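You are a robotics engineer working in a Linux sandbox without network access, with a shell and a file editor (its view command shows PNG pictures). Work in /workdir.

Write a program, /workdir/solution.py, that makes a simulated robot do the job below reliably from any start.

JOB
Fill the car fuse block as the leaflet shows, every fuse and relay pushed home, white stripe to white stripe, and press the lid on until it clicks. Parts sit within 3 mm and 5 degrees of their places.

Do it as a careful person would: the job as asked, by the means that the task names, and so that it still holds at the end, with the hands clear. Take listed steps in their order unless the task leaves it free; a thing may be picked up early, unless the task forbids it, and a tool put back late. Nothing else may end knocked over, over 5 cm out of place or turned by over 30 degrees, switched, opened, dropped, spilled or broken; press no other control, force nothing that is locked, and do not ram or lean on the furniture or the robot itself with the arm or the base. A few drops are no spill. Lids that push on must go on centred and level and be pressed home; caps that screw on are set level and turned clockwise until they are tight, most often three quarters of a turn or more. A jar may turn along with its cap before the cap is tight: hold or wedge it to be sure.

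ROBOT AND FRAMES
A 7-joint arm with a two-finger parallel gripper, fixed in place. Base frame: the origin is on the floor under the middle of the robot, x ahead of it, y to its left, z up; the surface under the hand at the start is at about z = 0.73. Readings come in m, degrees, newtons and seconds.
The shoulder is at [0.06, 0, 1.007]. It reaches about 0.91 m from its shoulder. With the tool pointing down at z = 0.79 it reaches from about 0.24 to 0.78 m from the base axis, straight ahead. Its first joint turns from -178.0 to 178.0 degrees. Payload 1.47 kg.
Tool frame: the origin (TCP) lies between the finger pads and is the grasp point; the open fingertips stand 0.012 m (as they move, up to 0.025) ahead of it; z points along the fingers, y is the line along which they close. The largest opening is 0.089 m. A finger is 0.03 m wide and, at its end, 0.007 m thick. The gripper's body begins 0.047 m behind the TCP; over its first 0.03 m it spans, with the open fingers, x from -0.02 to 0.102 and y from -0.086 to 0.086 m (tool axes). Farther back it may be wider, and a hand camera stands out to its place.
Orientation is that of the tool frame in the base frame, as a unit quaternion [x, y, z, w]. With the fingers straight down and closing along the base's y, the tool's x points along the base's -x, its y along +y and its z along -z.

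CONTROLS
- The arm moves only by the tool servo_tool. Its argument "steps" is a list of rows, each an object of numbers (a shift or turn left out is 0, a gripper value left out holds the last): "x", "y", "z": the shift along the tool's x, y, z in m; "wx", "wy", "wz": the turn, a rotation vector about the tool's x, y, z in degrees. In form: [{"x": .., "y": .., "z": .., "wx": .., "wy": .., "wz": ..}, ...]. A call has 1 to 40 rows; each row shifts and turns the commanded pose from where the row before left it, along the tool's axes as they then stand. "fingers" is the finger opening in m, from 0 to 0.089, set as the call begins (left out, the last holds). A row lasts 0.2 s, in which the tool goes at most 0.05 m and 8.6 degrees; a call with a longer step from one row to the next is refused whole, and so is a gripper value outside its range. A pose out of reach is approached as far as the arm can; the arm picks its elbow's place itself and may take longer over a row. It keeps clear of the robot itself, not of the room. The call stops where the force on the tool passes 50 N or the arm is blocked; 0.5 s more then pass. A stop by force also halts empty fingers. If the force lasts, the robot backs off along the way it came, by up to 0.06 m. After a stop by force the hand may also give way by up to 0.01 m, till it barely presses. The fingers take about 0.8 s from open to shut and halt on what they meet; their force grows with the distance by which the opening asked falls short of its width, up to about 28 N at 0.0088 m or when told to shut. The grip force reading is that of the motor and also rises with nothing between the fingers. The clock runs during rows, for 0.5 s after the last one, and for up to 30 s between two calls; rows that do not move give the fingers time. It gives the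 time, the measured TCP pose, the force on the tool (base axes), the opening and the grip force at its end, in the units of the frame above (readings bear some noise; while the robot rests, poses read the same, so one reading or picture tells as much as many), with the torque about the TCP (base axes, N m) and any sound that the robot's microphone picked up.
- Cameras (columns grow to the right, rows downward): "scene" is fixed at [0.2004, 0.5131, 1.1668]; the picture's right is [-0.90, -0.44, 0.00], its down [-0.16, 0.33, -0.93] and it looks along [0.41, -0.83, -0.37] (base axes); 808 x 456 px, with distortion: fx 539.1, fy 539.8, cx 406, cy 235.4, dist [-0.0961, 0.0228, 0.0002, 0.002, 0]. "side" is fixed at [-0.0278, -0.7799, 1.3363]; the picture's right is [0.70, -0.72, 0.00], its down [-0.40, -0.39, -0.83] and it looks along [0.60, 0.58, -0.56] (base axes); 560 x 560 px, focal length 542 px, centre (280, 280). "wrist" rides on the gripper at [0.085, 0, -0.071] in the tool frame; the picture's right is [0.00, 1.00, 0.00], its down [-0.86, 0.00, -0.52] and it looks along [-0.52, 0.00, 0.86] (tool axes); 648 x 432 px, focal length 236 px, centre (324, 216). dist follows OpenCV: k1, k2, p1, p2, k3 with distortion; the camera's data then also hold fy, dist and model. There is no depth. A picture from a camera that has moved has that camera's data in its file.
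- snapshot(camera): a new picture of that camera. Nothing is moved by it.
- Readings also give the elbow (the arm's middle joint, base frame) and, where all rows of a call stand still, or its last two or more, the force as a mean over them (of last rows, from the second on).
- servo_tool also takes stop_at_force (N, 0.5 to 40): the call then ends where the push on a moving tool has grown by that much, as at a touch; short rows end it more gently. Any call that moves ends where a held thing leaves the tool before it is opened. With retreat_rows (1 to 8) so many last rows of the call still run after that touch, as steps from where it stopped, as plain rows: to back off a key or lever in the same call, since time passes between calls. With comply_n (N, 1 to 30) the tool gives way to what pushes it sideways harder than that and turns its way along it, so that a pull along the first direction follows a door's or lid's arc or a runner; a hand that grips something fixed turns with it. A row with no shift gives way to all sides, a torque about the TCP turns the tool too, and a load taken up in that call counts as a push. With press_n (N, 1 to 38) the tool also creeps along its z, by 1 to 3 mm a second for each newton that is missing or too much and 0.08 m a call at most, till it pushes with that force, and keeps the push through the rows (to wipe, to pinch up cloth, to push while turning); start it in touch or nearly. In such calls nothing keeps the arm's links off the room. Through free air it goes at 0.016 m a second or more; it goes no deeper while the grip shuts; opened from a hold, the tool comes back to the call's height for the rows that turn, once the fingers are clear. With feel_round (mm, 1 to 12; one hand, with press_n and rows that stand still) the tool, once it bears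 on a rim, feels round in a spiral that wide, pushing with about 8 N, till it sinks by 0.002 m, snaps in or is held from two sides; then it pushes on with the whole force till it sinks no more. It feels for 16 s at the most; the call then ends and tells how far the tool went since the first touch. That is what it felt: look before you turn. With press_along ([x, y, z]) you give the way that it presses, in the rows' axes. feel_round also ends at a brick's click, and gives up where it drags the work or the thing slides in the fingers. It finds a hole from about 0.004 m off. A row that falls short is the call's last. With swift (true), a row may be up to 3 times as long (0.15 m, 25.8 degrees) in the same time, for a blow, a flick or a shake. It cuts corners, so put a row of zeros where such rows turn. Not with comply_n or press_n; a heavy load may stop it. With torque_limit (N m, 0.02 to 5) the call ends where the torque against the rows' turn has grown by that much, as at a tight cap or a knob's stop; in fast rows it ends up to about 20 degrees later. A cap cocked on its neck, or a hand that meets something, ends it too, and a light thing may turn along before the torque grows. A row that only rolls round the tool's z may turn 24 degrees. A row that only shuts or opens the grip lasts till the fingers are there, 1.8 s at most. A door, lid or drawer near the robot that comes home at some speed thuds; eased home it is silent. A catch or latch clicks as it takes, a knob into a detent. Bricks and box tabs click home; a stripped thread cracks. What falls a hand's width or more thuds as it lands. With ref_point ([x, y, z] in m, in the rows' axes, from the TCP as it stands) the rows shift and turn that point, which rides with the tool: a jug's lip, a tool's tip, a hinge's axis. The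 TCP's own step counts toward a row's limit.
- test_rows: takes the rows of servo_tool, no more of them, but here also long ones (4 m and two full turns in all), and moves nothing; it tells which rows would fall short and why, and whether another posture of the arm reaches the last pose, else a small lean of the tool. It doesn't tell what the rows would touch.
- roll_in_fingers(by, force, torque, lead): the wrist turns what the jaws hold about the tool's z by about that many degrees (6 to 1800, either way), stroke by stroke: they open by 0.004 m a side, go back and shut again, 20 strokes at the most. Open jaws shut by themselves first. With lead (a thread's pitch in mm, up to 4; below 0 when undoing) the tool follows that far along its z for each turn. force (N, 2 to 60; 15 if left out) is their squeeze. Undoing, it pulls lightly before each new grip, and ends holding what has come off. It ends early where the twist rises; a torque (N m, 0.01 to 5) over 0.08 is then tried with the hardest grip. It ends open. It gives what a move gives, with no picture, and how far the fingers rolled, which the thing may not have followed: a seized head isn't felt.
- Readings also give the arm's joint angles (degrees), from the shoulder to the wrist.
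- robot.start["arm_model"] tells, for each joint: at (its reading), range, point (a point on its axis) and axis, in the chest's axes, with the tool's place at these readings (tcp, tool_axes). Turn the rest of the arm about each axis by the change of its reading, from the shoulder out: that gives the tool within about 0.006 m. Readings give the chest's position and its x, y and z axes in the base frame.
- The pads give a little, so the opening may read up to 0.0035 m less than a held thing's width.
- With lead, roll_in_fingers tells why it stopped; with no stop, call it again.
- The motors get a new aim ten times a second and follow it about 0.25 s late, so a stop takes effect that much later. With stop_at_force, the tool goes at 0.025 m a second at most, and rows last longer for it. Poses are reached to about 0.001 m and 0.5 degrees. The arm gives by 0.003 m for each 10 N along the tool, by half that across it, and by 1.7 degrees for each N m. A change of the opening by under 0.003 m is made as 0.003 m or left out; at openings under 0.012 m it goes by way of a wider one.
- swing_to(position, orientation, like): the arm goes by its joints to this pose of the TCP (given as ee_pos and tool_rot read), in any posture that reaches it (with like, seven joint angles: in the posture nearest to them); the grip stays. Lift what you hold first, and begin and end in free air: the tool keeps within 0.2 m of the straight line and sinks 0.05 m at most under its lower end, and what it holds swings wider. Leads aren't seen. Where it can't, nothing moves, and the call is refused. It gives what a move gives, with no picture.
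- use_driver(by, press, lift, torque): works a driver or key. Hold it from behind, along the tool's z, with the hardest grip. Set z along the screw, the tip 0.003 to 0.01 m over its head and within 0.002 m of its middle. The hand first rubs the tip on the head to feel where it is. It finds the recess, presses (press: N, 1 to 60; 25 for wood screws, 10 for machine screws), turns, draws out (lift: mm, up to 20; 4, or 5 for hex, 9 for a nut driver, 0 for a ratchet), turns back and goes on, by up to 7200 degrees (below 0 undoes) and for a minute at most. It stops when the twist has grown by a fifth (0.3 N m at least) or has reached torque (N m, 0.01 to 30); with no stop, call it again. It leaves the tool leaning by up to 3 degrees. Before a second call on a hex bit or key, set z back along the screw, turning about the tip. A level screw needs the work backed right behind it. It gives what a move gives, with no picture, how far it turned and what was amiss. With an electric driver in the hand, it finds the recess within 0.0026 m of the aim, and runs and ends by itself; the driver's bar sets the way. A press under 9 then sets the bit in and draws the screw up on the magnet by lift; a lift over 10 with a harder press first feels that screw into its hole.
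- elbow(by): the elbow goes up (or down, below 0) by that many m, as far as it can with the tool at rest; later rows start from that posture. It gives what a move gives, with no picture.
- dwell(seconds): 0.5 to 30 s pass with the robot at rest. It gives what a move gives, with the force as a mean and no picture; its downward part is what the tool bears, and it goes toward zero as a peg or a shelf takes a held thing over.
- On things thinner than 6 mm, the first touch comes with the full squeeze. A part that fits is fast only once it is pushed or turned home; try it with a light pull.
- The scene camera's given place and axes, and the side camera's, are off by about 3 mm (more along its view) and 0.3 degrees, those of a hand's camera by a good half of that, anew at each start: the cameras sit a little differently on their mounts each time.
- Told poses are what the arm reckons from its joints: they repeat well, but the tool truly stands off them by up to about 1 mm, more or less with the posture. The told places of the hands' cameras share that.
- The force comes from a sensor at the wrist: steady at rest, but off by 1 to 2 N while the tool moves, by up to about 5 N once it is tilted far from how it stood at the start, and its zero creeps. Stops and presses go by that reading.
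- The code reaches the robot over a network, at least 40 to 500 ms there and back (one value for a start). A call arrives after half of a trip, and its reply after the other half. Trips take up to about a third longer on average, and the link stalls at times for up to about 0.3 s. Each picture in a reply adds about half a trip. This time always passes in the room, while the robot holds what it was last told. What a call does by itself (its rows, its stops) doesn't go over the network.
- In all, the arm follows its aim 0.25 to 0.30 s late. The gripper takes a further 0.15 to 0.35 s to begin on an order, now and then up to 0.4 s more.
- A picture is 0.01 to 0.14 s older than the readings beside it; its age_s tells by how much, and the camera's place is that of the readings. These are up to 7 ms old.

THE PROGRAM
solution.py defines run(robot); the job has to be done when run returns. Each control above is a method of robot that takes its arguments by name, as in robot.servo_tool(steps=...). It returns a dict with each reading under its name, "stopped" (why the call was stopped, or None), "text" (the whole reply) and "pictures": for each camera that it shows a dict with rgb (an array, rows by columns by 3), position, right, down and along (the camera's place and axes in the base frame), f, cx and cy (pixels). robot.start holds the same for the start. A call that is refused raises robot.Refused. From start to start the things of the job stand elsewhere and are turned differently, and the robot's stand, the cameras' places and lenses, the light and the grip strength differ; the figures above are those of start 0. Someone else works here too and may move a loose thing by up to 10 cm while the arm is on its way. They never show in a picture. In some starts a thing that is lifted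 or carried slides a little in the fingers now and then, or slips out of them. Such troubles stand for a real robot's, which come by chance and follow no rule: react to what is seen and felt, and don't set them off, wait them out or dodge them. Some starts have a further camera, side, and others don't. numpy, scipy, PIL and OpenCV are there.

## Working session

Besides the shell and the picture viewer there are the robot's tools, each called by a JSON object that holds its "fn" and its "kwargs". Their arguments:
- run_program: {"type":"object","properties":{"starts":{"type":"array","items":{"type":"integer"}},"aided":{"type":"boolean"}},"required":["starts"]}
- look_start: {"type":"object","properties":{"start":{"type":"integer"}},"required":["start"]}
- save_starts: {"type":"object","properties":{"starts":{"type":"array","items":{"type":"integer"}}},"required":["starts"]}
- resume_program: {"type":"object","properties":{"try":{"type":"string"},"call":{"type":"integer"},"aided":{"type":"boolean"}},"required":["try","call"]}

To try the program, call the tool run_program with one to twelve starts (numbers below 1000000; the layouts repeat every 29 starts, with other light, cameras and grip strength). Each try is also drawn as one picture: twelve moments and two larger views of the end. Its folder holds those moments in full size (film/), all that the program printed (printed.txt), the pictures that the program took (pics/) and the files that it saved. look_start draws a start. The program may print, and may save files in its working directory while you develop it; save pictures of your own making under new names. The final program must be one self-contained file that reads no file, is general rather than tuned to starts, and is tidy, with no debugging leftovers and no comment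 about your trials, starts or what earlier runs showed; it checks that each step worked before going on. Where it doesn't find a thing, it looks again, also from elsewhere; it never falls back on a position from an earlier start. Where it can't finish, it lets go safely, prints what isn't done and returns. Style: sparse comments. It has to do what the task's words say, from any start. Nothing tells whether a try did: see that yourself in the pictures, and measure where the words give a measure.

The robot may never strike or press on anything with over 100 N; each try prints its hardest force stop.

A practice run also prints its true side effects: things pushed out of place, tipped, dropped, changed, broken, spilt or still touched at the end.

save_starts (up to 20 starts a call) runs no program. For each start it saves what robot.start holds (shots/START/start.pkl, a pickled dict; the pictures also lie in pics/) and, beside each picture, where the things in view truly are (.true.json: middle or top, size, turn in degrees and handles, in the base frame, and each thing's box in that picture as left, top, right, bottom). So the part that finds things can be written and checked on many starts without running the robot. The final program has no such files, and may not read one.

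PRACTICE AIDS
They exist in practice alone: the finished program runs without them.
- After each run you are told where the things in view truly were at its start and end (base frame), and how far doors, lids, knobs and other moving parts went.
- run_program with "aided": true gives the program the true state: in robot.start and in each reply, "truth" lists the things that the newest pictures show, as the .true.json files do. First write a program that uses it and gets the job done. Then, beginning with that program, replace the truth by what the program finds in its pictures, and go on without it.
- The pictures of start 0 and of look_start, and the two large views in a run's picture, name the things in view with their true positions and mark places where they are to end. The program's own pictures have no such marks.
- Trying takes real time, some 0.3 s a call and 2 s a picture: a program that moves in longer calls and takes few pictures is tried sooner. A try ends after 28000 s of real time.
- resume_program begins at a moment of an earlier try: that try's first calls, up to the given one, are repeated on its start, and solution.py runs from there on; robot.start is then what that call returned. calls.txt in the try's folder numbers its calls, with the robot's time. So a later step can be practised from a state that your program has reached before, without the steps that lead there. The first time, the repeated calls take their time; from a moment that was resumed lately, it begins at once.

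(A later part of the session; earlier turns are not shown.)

```bash
cd /workdir && cat src/a_base.py src/b_kin.py src/c_shapes.py src/c_solids.py
```

```text
"""Fills the car fuse block as the leaflet shows and presses its lid on."""
import contextlib
import itertools
import re
from collections import Counter, namedtuple

import cv2
import numpy as np
from scipy import ndimage, sparse
from scipy.spatial.transform import Rotation

MM = 0.001
X, Y, Z = np.eye(3)


# ---------------------------------------------------------------- poses

def unit(v):
    v = np.asarray(v, float)
    return v / (np.linalg.norm(v, axis=-1, keepdims=True) + 1e-12)


def rot(axis, degrees):
    """Rotation matrix (or a stack of them) about a unit axis."""
    a = np.radians(np.asarray(degrees, float))[..., None, None]
    k = np.array([[0, -axis[2], axis[1]], [axis[2], 0, -axis[0]], [-axis[1], axis[0], 0]])
    return np.eye(3) + np.sin(a) * k + (1 - np.cos(a)) * (k @ k)


def pose(p=(0, 0, 0), r=np.eye(3)):
    p, r = np.asarray(p, float), np.asarray(r, float)
    t = np.zeros(np.broadcast_shapes(p.shape[:-1], r.shape[:-2]) + (4, 4))
    t[..., :3, :3], t[..., :3, 3], t[..., 3, 3] = r, p, 1
    return t


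def inv(t):
    r = np.swapaxes(t[..., :3, :3], -1, -2)
    return pose(-(r @ t[..., :3, 3:])[..., 0], r)


def apply(t, points):
    return np.asarray(points, float) @ t[:3, :3].T + t[:3, 3]


def apply_all(ts, points):
    return points @ np.swapaxes(ts[..., :3, :3], -1, -2) + ts[..., None, :3, 3]


def shifted(t, d):
    return pose(t[..., :3, 3] + d, t[..., :3, :3])


def turned(point, axis, degrees):
    """The turn about an axis through a point."""
    return pose(point, rot(axis, degrees)) @ pose(-point)


def nudged(t, d):
    """Shifts t by d[:3] and turns it in place by the rotation vector d[3:]."""
    return pose(t[:3, 3] + d[:3], cv2.Rodrigues(np.asarray(d[3:], float))[0] @ t[:3, :3])


def rotvec(r):
    return Rotation.from_matrix(r).as_rotvec()


def gap(a, b):
    """Distance and angle in degrees between two poses."""
    return np.linalg.norm(a[:3, 3] - b[:3, 3]), np.degrees(np.linalg.norm(rotvec(a[:3, :3].T @ b[:3, :3])))


def alike(a, b, distance, degrees):
    return bool(np.all(np.less(gap(a, b), (distance, degrees))))


def between(a, b, n):
    """The poses after each of n even steps from a to b."""
    s = np.arange(1, n + 1)[:, None] / n
    turns = Rotation.from_rotvec(s * rotvec(a[:3, :3].T @ b[:3, :3])).as_matrix()
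    return pose(a[:3, 3] + s * (b - a)[:3, 3], a[:3, :3] @ turns)


def turn_between(axis, a, b):
    """Degrees about axis that take a to b."""
    a = a - (a @ axis)[..., None] * axis
    b = b - (b @ axis)[..., None] * axis
    return np.degrees(np.arctan2(np.cross(a, b) @ axis, (a * b).sum(-1)))


def wrap(degrees):
    return (degrees + 180) % 360 - 180


DOWN = np.diag([-1.0, 1.0, -1.0])


# ---------------------------------------------------------------- kinematics

class Kinematics:
    """Forward and closed-form inverse kinematics from the robot's own arm model."""

    def __init__(self, start):
        model = start["arm_model"]
        chest = pose(start["chest position"], np.array(start["chest axes"]).T)
        self.low, self.high = np.array(model["range"]).T
        self.axes = unit(np.array(model["axis"]) @ chest[:3, :3].T)
        self.points = apply(chest, model["point"])
        self.tool = chest @ pose(model["tcp"], np.array(model["tool_axes"]).T)
        back = self.links(-np.array(model["at"]))
        self.axes = np.array([t[:3, :3] @ a for t, a in zip(back, self.axes)])
        self.points = np.array([apply(t, p) for t, p in zip(back, self.points)])
        self.tool = back[-1] @ self.tool
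        self.shoulder = self.points[1]

    def joint(self, i, q):
        r = rot(self.axes[i], q)
        return pose(self.points[i] - r @ self.points[i], r)

    def links(self, q):
        return list(itertools.accumulate((self.joint(i, q[..., i]) for i in range(7)), np.matmul))

    def forward(self, q):
        return self.links(q)[-1] @ self.tool

    def two_turns(self, i, a, b, sign):
        """Angles of the crossed joints i and i + 1 that take the direction a to b."""
        u, v = self.axes[i], self.axes[i + 1]
        along_u, along_v = b @ u, a @ v
        rest = 1 - along_u ** 2 - along_v ** 2
        across = sign * np.sqrt(np.where(rest < -1e-4, np.nan, np.abs(rest)))
        mid = along_u[..., None] * u + along_v[..., None] * v + across[..., None] * np.cross(u, v)
        return turn_between(u, mid, b), turn_between(v, a, mid)

    def inverse(self, tools, last=np.arange(-170.0, 171, 5)):
        """Postures (tools, choices, 7) for angles of the last joint; NaN where there is none."""
        q7 = np.broadcast_to(last, (len(tools), np.shape(last)[-1]))[..., None, None]
        hand = (tools @ inv(self.tool))[:, None, None, None] @ self.joint(6, -q7)
        elbow, wrist, axis = self.points[3], self.points[5], self.axes[3]
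        seen = apply_all(inv(hand), self.shoulder[None])[..., 0, :] - wrist
        upper, fore = self.shoulder - elbow, wrist - elbow
        cos = (upper @ upper + fore @ fore - (seen ** 2).sum(-1)) / (2 * np.linalg.norm(upper) * np.linalg.norm(fore))
        q4 = (turn_between(axis, fore, upper) % 360) - np.degrees(np.arccos(np.where(np.abs(cos) > 1, np.nan, cos)))
        bent = rot(axis, -q4) @ upper - fore
        q5, q6 = self.two_turns(4, unit(seen), unit(bent), np.array([[1], [-1]]))
        r = hand[..., :3, :3] @ rot(self.axes[5], -q6) @ rot(self.axes[4], -q5) @ rot(axis, -q4)
        aim = r @ self.axes[2]
        q1, q2 = self.two_turns(0, np.broadcast_to(self.axes[2], aim.shape), aim, np.array([1, -1]))
        left = rot(self.axes[1], -q2) @ rot(self.axes[0], -q1) @ r
        q3 = turn_between(self.axes[2], self.axes[1], left @ self.axes[1])
        return np.stack(np.broadcast_arrays(q1, q2, q3, q4, q5, q6, q7), -1).reshape(len(tools), -1, 7)

    def strain(self, q):
        """How awkward each posture is: near a limit, stretched, twisted or with a low elbow."""
        room = np.minimum(q - self.low, self.high - q).min(-1)
        elbow = (rot(self.axes[1], q[:, 1]) @ rot(self.axes[2], q[:, 2]) @ (self.points[3] - self.shoulder))[:, 2]
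        return (np.exp(-room / 4) + 0.6 * np.exp((30 - q[:, 3]) / 6) + 0.1 * np.exp(-(q[:, 5] / 12) ** 2)
                + (q[:, 2] / 200) ** 2 + (q[:, 4] / 220) ** 4 + 0.3 * np.exp(-(elbow + 0.03) / 0.03))

    def postures(self, tools, near=None):
        """The most comfortable posture for each pose and its cost, which is infinite out of reach."""
        choices = self.inverse(tools)
        valid = (np.minimum(choices - self.low, self.high - choices).min(-1) > 3) & (choices[..., 3] > 30)
        cost = np.full(valid.shape, np.inf)
        cost[valid] = self.strain(choices[valid])
        if near is not None:
            cost[valid] += np.abs(choices[valid] - near).sum(-1) / 8000
        best = np.arange(len(tools)), cost.argmin(1)
        return choices[best], cost[best]

    def polar(self, points):
        d = points - self.shoulder
        return np.degrees(np.arctan2(d[..., 1], d[..., 0])), np.hypot(d[..., 0], d[..., 1])

    def place(self, bearing, radius, z):
        a = np.radians(bearing)
        x, y = self.shoulder[0] + radius * np.cos(a), self.shoulder[1] + radius * np.sin(a)
        return np.stack(np.broadcast_arrays(x, y, z), -1)


# ---------------------------------------------------------------- colours

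(TABLE, RAIL, BASE, BLOCK, TINT, HANDLE, METAL, WHITE,
 GREY, BLACK, PURPLE, GREEN, RED, YELLOW, ORANGE, BLUE, OTHER, BODY) = range(18)
NAMES = dict(zip(range(GREY, OTHER), "grey black purple green red yellow orange blue".split()))
COLOURS = np.float32([
    (184, 154, 113), (205, 166, 109), (70, 75, 76), (64, 62, 63), (122, 110, 86), (127, 128, 124), (150, 142, 130),
    (228, 222, 216), (155, 152, 153), (46, 44, 44), (110, 68, 137), (44, 146, 61), (197, 35, 28), (227, 185, 16),
    (228, 113, 18), (38, 90, 184)])
GLOSS = (12, 12, 22, 35, 10, 25, 130, 20, 30, 22, 30, 50, 50, 50, 50, 50)
CELLS = (80, 60, 27)


def colour_cell(rgb):
    r, g, b = np.moveaxis(np.log(rgb + 12), -1, 0)
    axes = (np.arcsinh((r - g - 0.08) / 0.15) / 0.08 + 38, np.arcsinh((b - g + 0.1) / 0.25) / 0.09 + 36,
            (r + g + b - 7.5) / 0.36)
    return np.ravel_multi_index([a.astype(int) for a in axes], CELLS, "clip").astype(np.int32)


def colour_odds(n=80000):
    """How likely each colour cell is for each material, under shade, warm bounce light, glare and grain."""
    rng = np.random.default_rng(0)
    odds = []
    for material, (colour, gloss) in enumerate(zip(COLOURS, GLOSS)):
        shaded = rng.random((n, 1)) < (0.1 if material in (TINT, HANDLE) else 0.4)
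        light = np.where(shaded, rng.uniform(0.15 if material in (RAIL, BASE) else 0.35, 1, (n, 1)),
                         rng.normal(1, 0.12, (n, 1)))
        warm = 1 + rng.random((n, 1)) * (1.1 - light).clip(material == METAL, 1) * [0.25, 0, -0.35]
        glare = rng.exponential(gloss, (n, 1)) * (rng.random((n, 1)) < 0.5) * [1.03, 1, 0.98]
        rgb = np.hypot(colour * light * warm, glare).clip(0, 252) * rng.normal(1, [0.012, 0.005, 0.025], (n, 3))
        cells = colour_cell((rgb + rng.normal(0, 1.2, (n, 3))).clip(0))
        odds.append(ndimage.gaussian_filter(np.bincount(cells, minlength=np.prod(CELLS)).reshape(CELLS) / n, 0.8))
    stray = ndimage.gaussian_filter(np.mean(odds, 0), 3) + 1e-6
    odds = [each + 0.1 * ndimage.gaussian_filter(each, (3, 3, 1.5)) + 0.02 * stray for each in odds]
    return np.float32(odds + [stray]).reshape(OTHER + 1, -1)


ODDS = colour_odds()
EVIDENCE = np.log(ODDS / (ODDS + ODDS[OTHER]))


# ---------------------------------------------------------------- shapes (sizes in mm)

OUTLINE, PLAIN, LIGHT, DARK = range(4)


def box(*spans):
    """Low and high corner in m; a single number is a half width."""
    return np.array([(-s, s) if np.isscalar(s) else sorted(s) for s in spans]).T * MM


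def corners(b):
    return np.array(list(itertools.product(*b.T)))


def edge_points(a, b, step, out, faces, kind):
    """Rows of point, tangent, outward direction, the two faces' normals and the kind of edge."""
    n = max(1, round(np.linalg.norm(b - a) / (step * MM)))
    return [np.r_[a + (b - a) * (i + 0.5) / n, unit(b - a), out, faces[0], faces[1], kind] for i in range(n)]


def box_edges(b, step, kind=PLAIN):
    rows = []
    for i, s, t in itertools.product(range(3), (0, 1), (0, 1)):
        j, k = (i + 1) % 3, (i + 2) % 3
        ends = b.copy()
        ends[:, j], ends[:, k] = b[s, j], b[t, k]
        faces = np.eye(3)[j] * (2 * s - 1), np.eye(3)[k] * (2 * t - 1)
        rows += edge_points(*ends, step, faces[0] + faces[1], faces, kind)
    return rows


def mark_edges(x, y, half_x, half_y, z, step, kind):
    """Edges of a rectangle on a face that looks along z."""
    rows = []
    for out, along, far, half in ((X, Y, half_x, half_y), (Y, X, half_y, half_x)):
        for side in (out, -out):
            mid = (np.array([x, y, z]) + side * far) * MM
            rows += edge_points(mid - along * half * MM, mid + along * half * MM, step, side, (Z, Z), kind)
    return rows


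def blade_edges(b):
    thin = np.argmin(b[1] - b[0])
    return [row for row in box_edges(b, 5) if row[3 + thin] == 0 and row[2] < -MM]


class Shape:
    def __init__(self, pieces, edges, solids=None):
        self.pieces = pieces
        self.edges = np.array(edges)
        self.solids = np.array([b for b, _ in pieces] if solids is None else solids)
        self.body = self.solids[0]
        self.middle = self.body.mean(0)
        self.corners = np.vstack([corners(b) for b in self.solids])


FUSE_BLADES = [box((x - 4, x + 4), 0.4, (-12.4, 0)) for x in (-8.2, 8.2)]
FUSE = Shape([(box(14.6, 3.7, (0, 18.1)), BODY), (box(14.6, 4.3, (18.1, 21.6)), BODY)]
             + [(b, METAL) for b in FUSE_BLADES],
             box_edges(box(14.5, 3.8, (0.1, 21.5)), 5.5, OUTLINE) + sum(map(blade_edges, FUSE_BLADES), []),
             [box(14.6, 4.45, (0, 21.6)), box(12.2, 0.5, (-12.7, 0))])

RELAY_PINS = [(0, 8.4, 3.15, 0.4), (8.4, 0, 0.4, 3.15), (-8.4, 0, 0.4, 3.15), (0, -8, 0.4, 3.15)]
RELAY_BLADES = [box((x - a, x + a), (y - b, y + b), (-11.5, 0)) for x, y, a, b in RELAY_PINS]
RELAY = Shape([(box(14, 14, (0, 25)), BODY), (box(11, (8.5, 12.5), (24, 25.05)), WHITE)]
              + [(b, METAL) for b in RELAY_BLADES],
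              box_edges(box(13.8, 13.8, (0.2, 24.8)), 6.5, OUTLINE) + sum(map(blade_edges, RELAY_BLADES), [])
              + mark_edges(0, 10.5, 11, 2, 25, 5, LIGHT),
              [box(14, 14, (0, 25)), box(11, 11, (-12, 0))])

COLUMNS = (-63, -21, 21, 63)
RELAY_ROW, FUSE_ROWS, BLOCK_TOP, LEDGE = 36.9, (-4.1, -37.2), 40, 33
FUSE_BLOCK = Shape(
    [(box(85, 59, (0, BLOCK_TOP)), BLOCK), (box(89, 63, (0, LEDGE)), BLOCK), (box(100, 68, (0, 4)), OTHER),
     (box((-99, -85), (-8, 43), (0, 27)), OTHER)]
    + [(box((x - 10, x + 10), (52.5, 56.5), (39, 40.05)), WHITE) for x in COLUMNS],
    mark_edges(0, 0, 85, 59, BLOCK_TOP, 8, PLAIN)
    + sum((mark_edges(x, 54.5, 10.2, 2.1, BLOCK_TOP, 3, LIGHT) for x in COLUMNS), [])
    + sum((mark_edges(x + dx, y, 5.6, 2.1, BLOCK_TOP, 5, LIGHT)
           for x in COLUMNS for y in FUSE_ROWS for dx in (-8.2, 8.2)), [])
    + sum((mark_edges(x + dx, RELAY_ROW + dy, a + 1.6, b + 1.6, BLOCK_TOP, 5, LIGHT)
           for x in COLUMNS for dx, dy, a, b in RELAY_PINS), []),
    [box(89, 63, (0, BLOCK_TOP)), box(100, 68, (0, 6)), box((-100, -85), (-8, 43), (0, 27))])

LID_TOP, HANDLE_TOP = 38, 56
LID = Shape([(box(25, 6, (LID_TOP, HANDLE_TOP)), HANDLE), (box(89.5, 63.5, (0, LID_TOP)), TINT)],
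            box_edges(box(89.5, 63.5, (0, LID_TOP)), 8, DARK) + mark_edges(0, 0, 25, 6, HANDLE_TOP, 2.5, PLAIN))

RAILS, SLOTS, HOLE = (-84, -28, 28, 84), (-4, 56), -62
RAISED = BOARD_FLOOR, BOARD_TOP = 9, 24
BOARD_PIECES = ([(box(85, 107, (0, BOARD_FLOOR)), BASE)]
                + [(box((-24, 76), (y - 8.5, y + 8.5), RAISED), RAIL) for y in RAILS]
                + [(box(x, 102, RAISED), RAIL) for x in ((-80, -73.5), (-50.5, -44))]
                + [(box((-80, -44), y, RAISED), RAIL)
                   for y in ((-102, -95.5), (-72.5, -39.5), (-16.5, 16.5), (39.5, 72.5), (95.5, 102))])
BOARD = Shape(
    BOARD_PIECES,
    box_edges(box(85, 107, (0, BOARD_FLOOR)), 12, DARK) + mark_edges(HOLE, 0, 18, 102, BOARD_TOP, 10, LIGHT)
    + sum((mark_edges(26, y, 50, 8.5, BOARD_TOP, 9, LIGHT) + mark_edges(HOLE, y, 11.6, 11.6, BOARD_TOP, 8, DARK)
           for y in RAILS), [])
    + sum((mark_edges(x, y, 12.6, 1.1, BOARD_TOP, 9, DARK) for x in SLOTS for y in RAILS), []),
    [box(85, 107, (0, 8))] + [b for b, _ in BOARD_PIECES[1:]])


class Thing:
    def __init__(self, shape, at, colour=OTHER):
        self.shape, self.pose, self.colour, self.trusted = shape, at, colour, False

    @property
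    def middle(self):
        return apply(self.pose, self.shape.middle)

    def moved(self, to):
        return Thing(self.shape, to, self.colour)


def solids(things):
    """Frames and half sizes of the boxes that these things are made of."""
    frames = [t.pose @ pose(t.shape.solids.mean(1)) for t in things] + [np.zeros((0, 4, 4))]
    halves = [np.diff(t.shape.solids, axis=1)[:, 0] / 2 for t in things] + [np.zeros((0, 3))]
    return np.concatenate(frames), np.concatenate(halves)


def clearance(frames, halves, things, far=0.012):
    """The gap, up to far and below zero in overlap, from each box to the things; by separating axes."""
    others, other_halves = solids(things)
    spans = [(np.abs(f[:, :3, :3]) @ h[..., None])[..., 0] for f, h in ((frames, halves), (others, other_halves))]
    close = True
    for k in range(3):
        close = close & (np.abs(frames[:, None, k, 3] - others[:, k, 3]) < spans[0][:, None, k] + spans[1][:, k] + far)
    i, j = np.nonzero(close)
    between = inv(frames[i]) @ others[j]
    r, t, a, b = between[:, :3, :3], between[:, :3, 3], halves[i], other_halves[j]
    size, p, q = np.abs(r), [1, 2, 0], [2, 0, 1]
    crossed = (np.abs(t[:, q, None] * r[:, p] - t[:, p, None] * r[:, q]) - a[:, p, None] * size[:, q]
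               - a[:, q, None] * size[:, p] - b[:, None, p] * size[..., q] - b[:, None, q] * size[..., p] - 1e-6)
    gaps = np.c_[np.abs(t) - a - (size * b[:, None]).sum(2),
                 np.abs((r * t[..., None]).sum(1)) - b - (size * a[..., None]).sum(1),
                 (crossed / np.sqrt((1 - r ** 2).clip(1e-9))).reshape(-1, 9)]
    least = np.full(len(frames), far)
    np.minimum.at(least, i, gaps.max(1))
    return least


def apart(thing, others, far=0.012):
    return clearance(*solids([thing]), others, far).min()
```

```bash
cd /workdir && cat src/d_view.py src/e_find.py
```

```text
# ---------------------------------------------------------------- pictures

CAMERA_AXES = rot(Y, -31.16) @ rot(Z, 90)
MOUNT = pose([0.085, 0, -0.071], CAMERA_AXES)
TOLD_MOUNT = pose([0.08654, -0.00098, -0.07104], CAMERA_AXES)
WIDE = 0.0889


def fingertip(width):
    """How far the fingertips stand ahead of the TCP at an opening."""
    return np.sqrt(0.055 ** 2 - (width / 2 - 0.009) ** 2) - 0.03


def finger_boxes(width, steps):
    """Boxes of both fingers from steps of half width, span outward, and span back from the tip."""
    half, tip = width / 2 / MM, fingertip(width) / MM
    return [box(x, (s * (half + c), s * (half + d)), (tip - a, tip - b)) for x, c, d, a, b in steps for s in (1, -1)]


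def hand_outline(width):
    boxes = finger_boxes(width, [(15.5, -0.4, 8.6, 0.5, 41), (9, 0, 15, 9, 44), (13, 5, 23, 38, 80), (9, 9, 34, 48, 80),
                                 (9, 9, 50, 58, 90)])
    return Shape([(b, OTHER) for b in boxes + [box((-20, 30), 55, (-47, -70))]], [])


def told_camera(picture):
    axes = np.array([picture["right"], picture["down"], picture["along"]]).T
    return pose(picture["position"], Rotation.from_matrix(axes).as_matrix())


class Eye:
    """The wrist camera, balanced on the table's colour and placed by how it sees the open fingers."""

    def __init__(self, pictures):
        some = np.vstack([p["rgb"][:380:3, ::3].reshape(-1, 3) for p in pictures]) + 0.5
        r, g, b = some.T
        wood = (r > 90) & (r / b > 1.35) & (r / b < 2.1) & (r / g > 1.08) & (r / g < 1.35)
        self.gain = np.float32(COLOURS[TABLE] / np.median(some[wood], 0) if wood.any() else 1)
        pads = finger_boxes(WIDE, [(14.65, 0.2, 8, 1.2, 33)])
        edges = np.array([row for b in pads for row in box_edges(b, 2, DARK) if row[2] > b[0, 2] + 1e-4])
        shifts = pose(np.array(list(itertools.product((0, -2, 2), repeat=3))) * MM)
        shifts, score = fit([self.view(p, MOUNT) for p in pictures], edges, shifts, (4, 3, 2, 1.5, 1.5), SHIFT)
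        self.mount = inv(shifts[np.argmax(score - 20 * np.linalg.norm(shifts[:, :3, 3], axis=1))]) @ MOUNT

    def view(self, picture, camera):
        rgb = cv2.GaussianBlur(picture["rgb"] * self.gain, (0, 0), 0.6)
        return View(rgb, colour_cell(rgb), camera, picture["f"], np.array([picture["cx"], picture["cy"]]) - 0.5,
                    np.full(rgb.shape[:2], 9, np.float32), np.full(rgb.shape[:2], TABLE, np.uint8))

    def develop(self, picture, width):
        tool = told_camera(picture) @ inv(TOLD_MOUNT)
        return self.view(picture, tool @ self.mount).behind([Thing(hand_outline(width), tool)])


class View:
    """A picture with its camera, and the depth and material of the known things in it."""

    def __init__(self, rgb, cell, camera, f, centre, depth, label):
        self.rgb, self.cell, self.camera, self.f, self.centre = rgb, cell, camera, f, centre
        self.depth, self.label, self.share = depth, label, None

    def project(self, points):
        p = (points - self.camera[:3, 3]) @ self.camera[:3, :3]
        return self.centre + self.f * p[..., :2] / np.maximum(p[..., 2:], 0.005), p[..., 2]

    def sees(self, points, slack=0.002):
        uv, z = self.project(points)
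        h, w = self.depth.shape
        u, v = np.rint(uv[..., 0]).astype(int), np.rint(uv[..., 1]).astype(int)
        inside = (u > 1) & (u < w - 2) & (v > 1) & (v < h - 2) & (z > 0.02)
        return inside & (z < self.depth[v.clip(0, h - 1), u.clip(0, w - 1)] + slack)

    def window(self, points):
        uv, z = self.project(points)
        size = self.depth.shape[::-1]
        low, high = np.clip(uv.min(0), 0, size).astype(int), np.clip(uv.max(0) + 2, 0, size).astype(int)
        return (low, high) if z.max() > 0.01 and (high - low).min() > 0 else None

    def around(self, point, radius):
        """The piece of the picture that shows a ball, or None."""
        window = self.window(point + corners(np.array([[-1.0] * 3, [1.0] * 3])) * radius)
        if window is None or (window[1] - window[0]).min() < 12:
            return None
        low, high = window
        cut = np.s_[low[1]:high[1], low[0]:high[0]]
        return View(self.rgb[cut].copy(), self.cell[cut], self.camera, self.f, self.centre - low,
                    self.depth[cut], self.label[cut])

    def behind(self, things):
        """The same picture with these things drawn into its depth and material."""
        depth, label = self.depth.copy(), self.label.copy()
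        for thing in things:
            t = thing.pose
            if self.window(apply(t, thing.shape.corners)) is None:
                continue
            local = (inv(t) @ self.camera).astype(np.float32)
            for b, material in thing.shape.pieces:
                window = self.window(apply(t, corners(b)))
                if window is None:
                    continue
                low, high = window
                u, v = (((np.arange(low[i], high[i]) - self.centre[i]) / self.f).astype(np.float32) for i in (0, 1))
                near, far = np.float32(0), np.float32(9)
                for row, ends in zip(local, b.T.astype(np.float32)):
                    slope = 1 / (row[0] * u + (row[1] * v + row[2])[:, None] + np.float32(1e-12))
                    a, c = (ends[0] - row[3]) * slope, (ends[1] - row[3]) * slope
                    near, far = np.maximum(near, np.minimum(a, c)), np.minimum(far, np.maximum(a, c))
                cut = np.s_[low[1]:high[1], low[0]:high[0]]
                hit = (near < far) & (near < depth[cut])
                depth[cut][hit], label[cut][hit] = near[hit], thing.colour if material == BODY else material
        return View(self.rgb, self.cell, self.camera, self.f, self.centre, depth, label)

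    def seeking(self, colour):
        """Notes for each pixel how far this colour explains it better than what is known to be there."""
        rivals = [m for m in (TABLE, RAIL, OTHER, *NAMES) if m != colour and {m, colour} != {BLACK, BLOCK}]
        odds = ODDS[colour][self.cell]
        self.share = odds / (odds + ODDS[self.label, self.cell] + 0.3 * ODDS[rivals].sum(0)[self.cell])
        return self


def sample(image, uv):
    flat = uv.reshape(-1, uv.shape[-2], 2).astype(np.float32)
    rows = [cv2.remap(image, flat[i:i + 30000], None, cv2.INTER_LINEAR, borderMode=cv2.BORDER_REPLICATE)
            for i in range(0, len(flat), 30000)]
    return np.concatenate(rows).reshape(uv.shape[:-1] + image.shape[2:])


def match_edges(view, edges, poses, reach):
    """Seeks each visible model edge along its normal, up to reach pixels away.

    Gives for each: the pose's index, the point, its pixels per metre of shift, the offset found, and its strength.
    """
    turn = np.swapaxes(poses[:, :3, :3], 1, 2)
    points = apply_all(poses, edges[:, :3])
    rays = edges[:, :3] - apply_all(inv(poses), view.camera[None, :3, 3])
    front = [(rays * edges[:, i:i + 3]).sum(-1) < 0 for i in (9, 12)]
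    flat = (edges[:, 9:12] == edges[:, 12:15]).all(1)
    crease = front[0] & front[1] & ~flat
    h, e = np.nonzero((front[0] | front[1]) & ~(crease & (edges[:, 15] != OUTLINE)) & view.sees(points))
    if not len(h):
        return h, np.zeros((0, 3)), np.zeros((0, 3)), np.zeros(0), np.zeros(0)
    points, kind = points[h, e], np.where(crease[h, e], PLAIN, edges[e, 15])[:, None]
    plane = np.cross(rays[h, e], edges[e, 3:6])
    plane *= np.where((plane * edges[e, 6:9]).sum(1) < 0, -1, 1)[:, None]
    plane = np.einsum("ni,nij->nj", plane, turn[h])
    normal = plane @ view.camera[:3, :2]
    length = np.linalg.norm(normal, axis=1, keepdims=True) + 1e-12
    uv, z = view.project(points)
    steps = np.arange(-np.ceil(reach) - 2, np.ceil(reach) + 3)
    line = uv[:, None] + steps[:, None] * (normal / length)[:, None]
    colour = np.sqrt(sample(view.rgb, line) + 8)
    change = colour[:, 2:] - colour[:, :-2]
    size = np.sqrt((change ** 2).sum(-1))
    rise = change.sum(-1) * 0.58
    size = np.where(kind == LIGHT, -rise, np.where(kind == DARK, rise, size))
    before, here, after = size[:, :-2], size[:, 1:-1], size[:, 2:]
    strength = np.where((here >= before) & (here >= after) & (here > 0), here ** 2 / (here ** 2 + 1), 0)
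    if view.share is not None:
        share = sample(view.share, line)
        inner, outer = share[:, :-4], share[:, 4:]
        strength *= np.where(kind == OUTLINE, 0.15 + 0.85 * inner * (1 - 0.8 * outer),
                             np.where(crease[h, e, None], 0.1 + 0.5 * inner * outer, 0.6))
    best = (strength * np.exp(-0.7 * (steps[2:-2] / reach) ** 2)).argmax(1)
    pick = np.arange(len(best)), best
    bend = np.minimum(before[pick] - 2 * here[pick] + after[pick], -1e-6)
    offset = steps[2:-2][best] + np.clip((before[pick] - after[pick]) / (2 * bend), -0.5, 0.5)
    return h, points, plane / length * (view.f / z)[:, None], offset, strength[pick]


FREE = np.eye(6)
SHIFT = FREE[:3]
LEVEL = FREE[[0, 1, 2, 5]]
FLAT = FREE[[0, 1, 5]]


def fit(views, edges, poses, reaches, freedom=FREE, hold=0.0):
    """Draws a stack of poses onto the pictures' edges; gives them with the share of edges that agree."""
    poses, n = poses.copy(), len(freedom)
    pivot = edges[:, :3].mean(0)
    size = np.linalg.norm(edges[:, :3] - pivot, axis=1).mean()
    gone = np.zeros((len(poses), n))
    for reach in reaches:
        middle = apply_all(poses, pivot[None])[:, 0]
        found = zip(*(match_edges(view, edges, poses, reach) for view in views))
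        h, points, slope, offset, strength = map(np.concatenate, found)
        rows = np.c_[slope, np.cross(points - middle[h], slope) / size] @ freedom.T * MM
        owner = sparse.csr_matrix((np.ones(len(h)), (h, np.arange(len(h)))), (len(poses), len(h)))
        left = offset
        for scale in (reach, reach / 2, reach / 4):
            weighted = rows * (strength / (1 + (left / scale) ** 2))[:, None]
            normal = (owner @ (weighted[:, :, None] * rows[:, None]).reshape(-1, n * n)).reshape(-1, n, n)
            pull = owner @ (weighted * offset[:, None]) - hold * gone
            step = np.linalg.solve(normal + (0.3 + hold) * np.eye(n), pull[..., None])[..., 0]
            left = offset - (rows * step[h]).sum(1)
        gone += step
        step = step @ freedom * MM
        poses[:, :3, :3] = Rotation.from_rotvec(step[:, 3:] / size).as_matrix() @ poses[:, :3, :3]
        poses[:, :3, 3] = middle + step[:, :3] - poses[:, :3, :3] @ pivot
    return poses, owner @ (strength * np.exp(-left ** 2 / 2)) / (owner @ np.ones(len(h)) + 5)


# ---------------------------------------------------------------- finding things

def lattice(centre, radius, step, heights):
    """Points (heights, y, x, 3) on a level grid."""
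    side = np.arange(-round(radius / step), round(radius / step) + 1) * step
    z, y, x = np.meshgrid(heights, centre[1] + side, centre[0] + side, indexing="ij")
    return np.stack([x, y, z], -1)


def vote(views, colour, points, doubt):
    """How well the pictures that see each point agree on a colour there."""
    total, count = 0, doubt
    for view in views:
        seen = view.sees(points)
        total = total + seen * sample(view.seeking(colour).share, view.project(points)[0])
        count = count + seen
    return np.float32(total / count)


def seen_part(views, shape, poses):
    points = apply_all(poses, shape.edges[::3, :3])
    return np.max([view.sees(points) for view in views], 0).mean(-1)


def find_large(views, shape, centre, radius, table):
    """The best level pose of the block, board or lid, and how well its edges agree."""
    step, half = 0.005, 30
    plan = np.full((2 * half + 1,) * 2, TABLE)
    cells = lattice((0, 0), half * step, step, [0])[0, ..., :2]
    heights = {}
    for b, material in sorted(shape.pieces, key=lambda piece: piece[0][1, 2]):
        if material not in (OTHER, WHITE):
            plan[((cells >= b[0, :2]) & (cells <= b[1, :2])).all(-1)], heights[material] = material, b[1, 2]
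    near = ndimage.binary_dilation(plan != TABLE, iterations=6)
    stamp = np.float32(np.dstack([(plan == m) / (plan == m).sum() - 0.7 * (near & (plan != m)) / (near & (plan != m)).sum()
                                  for m in heights]))
    grid = lattice(centre, radius + half * step, step, [table])[0]
    maps = np.dstack([vote(views, m, grid + z * Z, 0.1) for m, z in heights.items()])
    yaws = np.arange(0, 360, 6)
    stamps = (cv2.warpAffine(stamp, cv2.getRotationMatrix2D((half, half), -float(yaw), 1), plan.shape) for yaw in yaws)
    match = np.array([cv2.matchTemplate(maps, each, cv2.TM_CCORR) for each in stamps])
    peaks = np.argwhere(match == ndimage.maximum_filter(match, 7, mode="wrap"))
    peaks = peaks[np.argsort(-match[tuple(peaks.T)])[:6]]
    poses = np.array([pose(grid[i + half, j + half], rot(Z, yaws[k])) @ pose([x, y, 0])
                      for k, i, j in peaks for x, y in itertools.product((-0.008, 0, 0.008), repeat=2)])
    poses, score = fit(views, shape.edges[::2], poses, (7, 5, 4, 3, 2), FLAT)
    score *= np.sqrt(seen_part(views, shape, poses) * np.repeat(match[tuple(peaks.T)] / (match.max() + 1e-9), 9).clip(0))
    best, score = fit(views, shape.edges, poses[[score.argmax()]], (3, 2, 1.5, 1.5), FLAT)
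    return Thing(shape, best[0]), score[0] * seen_part(views, shape, best)[0]


CUBE_TURNS = Rotation.create_group("O").as_matrix().round()
ALIKE = {FUSE: [np.eye(3), rot(X, 180), rot(Y, 90), rot(Y, -90)], RELAY: CUBE_TURNS}
JOGS = pose(r=[rot(unit(axis), 14) for axis in itertools.product((0, -1, 1), repeat=3)])
SPREAD = {FUSE: [rot(Z, a) @ rot(X, b) @ rot(Y, c) for b, step in ((90, 360), (55, 60), (25, 45))
                 for a in range(0, 360, step) for c in range(0, 180, 30)]
          + [rot(Z, a) @ rot(Y, c) for a in range(0, 180, 30) for c in range(0, 180, 45)],
          RELAY: [rot(Z, a) @ rot(X, b) for b, end in ((0, 90), (30, 360)) for a in range(0, end, 15 + b)]}


def shape_of(colour):
    return RELAY if colour <= PURPLE else FUSE


def close_ups(views, point, colour, others):
    near = [t for t in others if np.linalg.norm(t.middle - point) < (0.25 if t.colour == OTHER else 0.11)]
    return [cut.behind(near).seeking(colour) for view in views if (cut := view.around(point, 0.034))]


def compare(cuts, part):
    """How much better the pictures are explained with the part, how much of it has its colour, and its pixels."""
    gain, agree, area = 0, 0, 1
    for cut in cuts:
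        drawn = cut.behind([part])
        own = drawn.depth < cut.depth
        cell, label, before = cut.cell[own], drawn.label[own], cut.label[own]
        gain += (EVIDENCE[label, cell] - EVIDENCE[before, cell]).sum()
        agree += (EVIDENCE[part.colour, cell[label == part.colour]] > -1.3).sum()
        area += (label == part.colour).sum()
    return gain, agree / area, area


def edge_score(views, thing):
    """The share of a thing's visible edges that the pictures show where they should be."""
    found = [match_edges(view.behind([thing]), thing.shape.edges, thing.pose[None], 1.5)[3:] for view in views]
    offset, strength = map(np.concatenate, zip(*found))
    return strength @ np.exp(-offset ** 2 / 2) / (len(offset) + 5)


def credit(cuts, part):
    gain, agree, area = compare(cuts, part)
    return edge_score(cuts, part) * min(1, agree / 0.7) * np.clip(gain / area / 0.7, 0, 1) * min(1, area / 300)


def striped(views, part):
    """A relay's pose, turned to the side of its top on which the pictures show the stripe."""
    if part.shape is not RELAY:
        return part.pose
    poses = part.pose @ pose(r=rot(Z, (0, 90, 180, 270)))
    lines = np.array([[(x, y, 25) for x in range(-8, 9, 2)] for y in (9, 10.5, 12, 3, 5)]) * MM
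    points = apply_all(poses, lines.reshape(-1, 3)).reshape(4, *lines.shape)
    score = np.array([0.01, 0, 0, 0])
    for view in views:
        facing = unit(view.camera[:3, 3] - points.mean((0, 1, 2))) @ part.pose[:3, 2]
        if facing > 0.15 and view.sees(points).mean() > 0.9:
            light = np.median(np.log(sample(view.rgb, view.project(points)[0])[..., 1] + 10), -1)
            score += (facing - 0.1) * (np.median(light[:, :3], 1) - light[:, 3:].mean(1))
    return poses[score.argmax()]


def fit_part(cuts, point, colour):
    """The best pose of a fuse or relay near a point, in any attitude."""
    shape = shape_of(colour)
    about = pose(shape.middle)
    outline = shape.edges[shape.edges[:, 15] == OUTLINE]
    poses, score = fit(cuts, outline, pose(point, SPREAD[shape]) @ inv(about), (9, 7, 5, 4, 3, 2, 2))
    best = max(poses[np.argsort(-score)[:8]], key=lambda t: compare(cuts, Thing(shape, t, colour))[0])
    for changes in (pose(r=ALIKE[shape]), JOGS):
        poses, score = fit(cuts, shape.edges, best @ about @ changes @ inv(about), (4, 3, 2, 2, 1.5, 1.5))
        gain = np.array([compare(cuts, Thing(shape, t, colour))[0] for t in poses])
        best = poses[np.argmax(gain / np.abs(gain).max().clip(1) + score)]
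    return Thing(shape, striped(cuts, Thing(shape, best)), colour)


def true_colour(cuts, part):
    rivals = [Thing(part.shape, part.pose, colour) for colour in NAMES if shape_of(colour) is part.shape]
    return max(rivals, key=lambda rival: compare(cuts, rival)[0]).colour


def plausible(part, others, ground):
    """Whether a part rests on something and its body is inside nothing."""
    body, blades = clearance(*solids([part]), others)
    return min(body, blades, ground.over(part)) < 0.005 and min(body, ground.over(part)) > -0.004


def laid_flat(part, z):
    """The part as it would lie on the table, on the board's floor and on its rails; a fuse's cap props it up."""
    up = np.abs(part.pose[2, :3]).argmax()
    normal = part.pose[:3, up] * np.sign(part.pose[2, up])
    axis = unit(np.cross(normal, Z))
    turn, height = rot(axis, turn_between(axis, normal, Z)) @ part.pose[:3, :3], np.ptp(part.shape.body[:, up]) / 2
    if part.shape is FUSE and up == 1:
        turn, height = rot(np.cross(turn[:, 2], Z), 2.5) @ turn, 0.004
    return [part.moved(pose(np.r_[part.middle[:2], z + level * MM + height], turn) @ pose(-part.shape.middle))
            for level in (0, BOARD_FLOOR, BOARD_TOP)]


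def find_parts(views, wanted, known, centre, radius, ground):
    """Seeks parts of the wanted colours among what the known things leave unexplained."""
    grid = lattice(centre, radius, 0.005, ground.z + np.arange(0.003, 0.08, 0.005))
    drawn = [view.behind(known) for view in views]
    seen = np.array([view.sees(grid) for view in drawn])
    pixels = [np.float32(view.project(grid)[0]) for view in drawn]
    found, open_air = [], ground.room(grid) > 0
    for colour in sorted(set(wanted), reverse=True):
        shares = (view.behind(found).seeking(colour).share for view in drawn)
        votes = sum(sample(share, uv) * each for share, uv, each in zip(shares, pixels, seen)) / (seen.sum(0) + 1)
        votes = ndimage.gaussian_filter(votes, 0.8 if shape_of(colour) is FUSE else 1.4, mode="nearest")
        votes = (votes - ndimage.grey_opening(votes, (1, 13, 13))) * open_air
        for _ in range(wanted.count(colour) + 2):
            point = grid[np.unravel_index(votes.argmax(), votes.shape)]
            if votes.max() < 0.25 or sum(part.colour == colour for part in found) == wanted.count(colour):
                break
            votes[np.linalg.norm(grid - point, axis=-1) < 0.02] = 0
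            if cuts := close_ups(views, point, colour, known + found):
                part = fit_part(cuts, point, colour)
                if (credit(cuts, part) > 0.4 and true_colour(cuts, part) == colour
                        and plausible(part, known + found, ground)):
                    found.append(next((t for t in laid_flat(part, ground.z) if alike(t.pose, part.pose, 0.002, 5)), part))
    return found


def find_perched_lid(views, known, centre, z):
    """The lid where it rests on other things, found by its handle, and how well the handle agrees."""
    grid = lattice(centre, 0.16, 0.005, z + np.arange(0.04, 0.125, 0.005))
    votes = ndimage.gaussian_filter(vote([view.behind(known) for view in views], HANDLE, grid, 1), 1)
    point = grid[np.unravel_index(votes.argmax(), votes.shape)]
    cuts = close_ups(views, point, HANDLE, known) or views
    turns = [rot(Z, a) @ rot(X, b) @ rot(Y, c) for a in range(0, 180, 20) for b in (-30, 0, 30) for c in (-20, 0, 20)]
    outline = np.array(box_edges(LID.body, 4, OUTLINE))
    poses, score = fit(cuts, outline, pose(point, turns) @ pose(-LID.middle), (9, 7, 5, 4, 3, 2, 2))
    score *= poses[:, 2, 2] > 0.6
    return Thing(LID, fit(views, LID.edges, poses[[score.argmax()]], (4, 3, 2, 1.5), hold=1)[0][0]), score.max()


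class Ground:
    """Where the table is bare, and how far out it stays clear of tall things such as the leaflet."""

    def __init__(self, kin, views, known, z):
        self.kin, self.z = kin, z
        radii = np.arange(0.25, 1.15, 0.01)
        grid = kin.place(np.arange(-180, 181)[:, None], radii, z)
        views = [view.behind(known) for view in views]
        seen = np.any([view.sees(grid) for view in views], 0)
        wood = ndimage.binary_opening(sum(view.sees(grid) * sample(
            np.float32(EVIDENCE[TABLE][view.cell] > -1) - 0.4, view.project(grid)[0]) for view in views) > 0)
        points = grid.reshape(-1, 3)
        taken = clearance(pose(points), 0 * points, known, 0.03).reshape(seen.shape) < 0.03
        foreign = ndimage.binary_opening(~wood & ~taken, np.ones((7, 9))) & seen & (np.cumsum(wood, 1) > 12)
        foreign = ndimage.binary_opening(foreign, np.ones((4, 3)))
        self.horizon = ndimage.minimum_filter1d(np.where(foreign, radii, 9).min(1), 3)
        self.bare = grid[ndimage.binary_erosion(ndimage.binary_closing(wood, iterations=3), iterations=6)]

    def room(self, points):
        bearing, radius = self.kin.polar(points)
        return np.maximum(self.horizon[np.rint(bearing + 180).astype(int)] - radius, points[..., 2] - self.z - 0.29)

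    def over(self, thing):
        return apply(thing.pose, thing.shape.corners)[:, 2].min() - self.z
```

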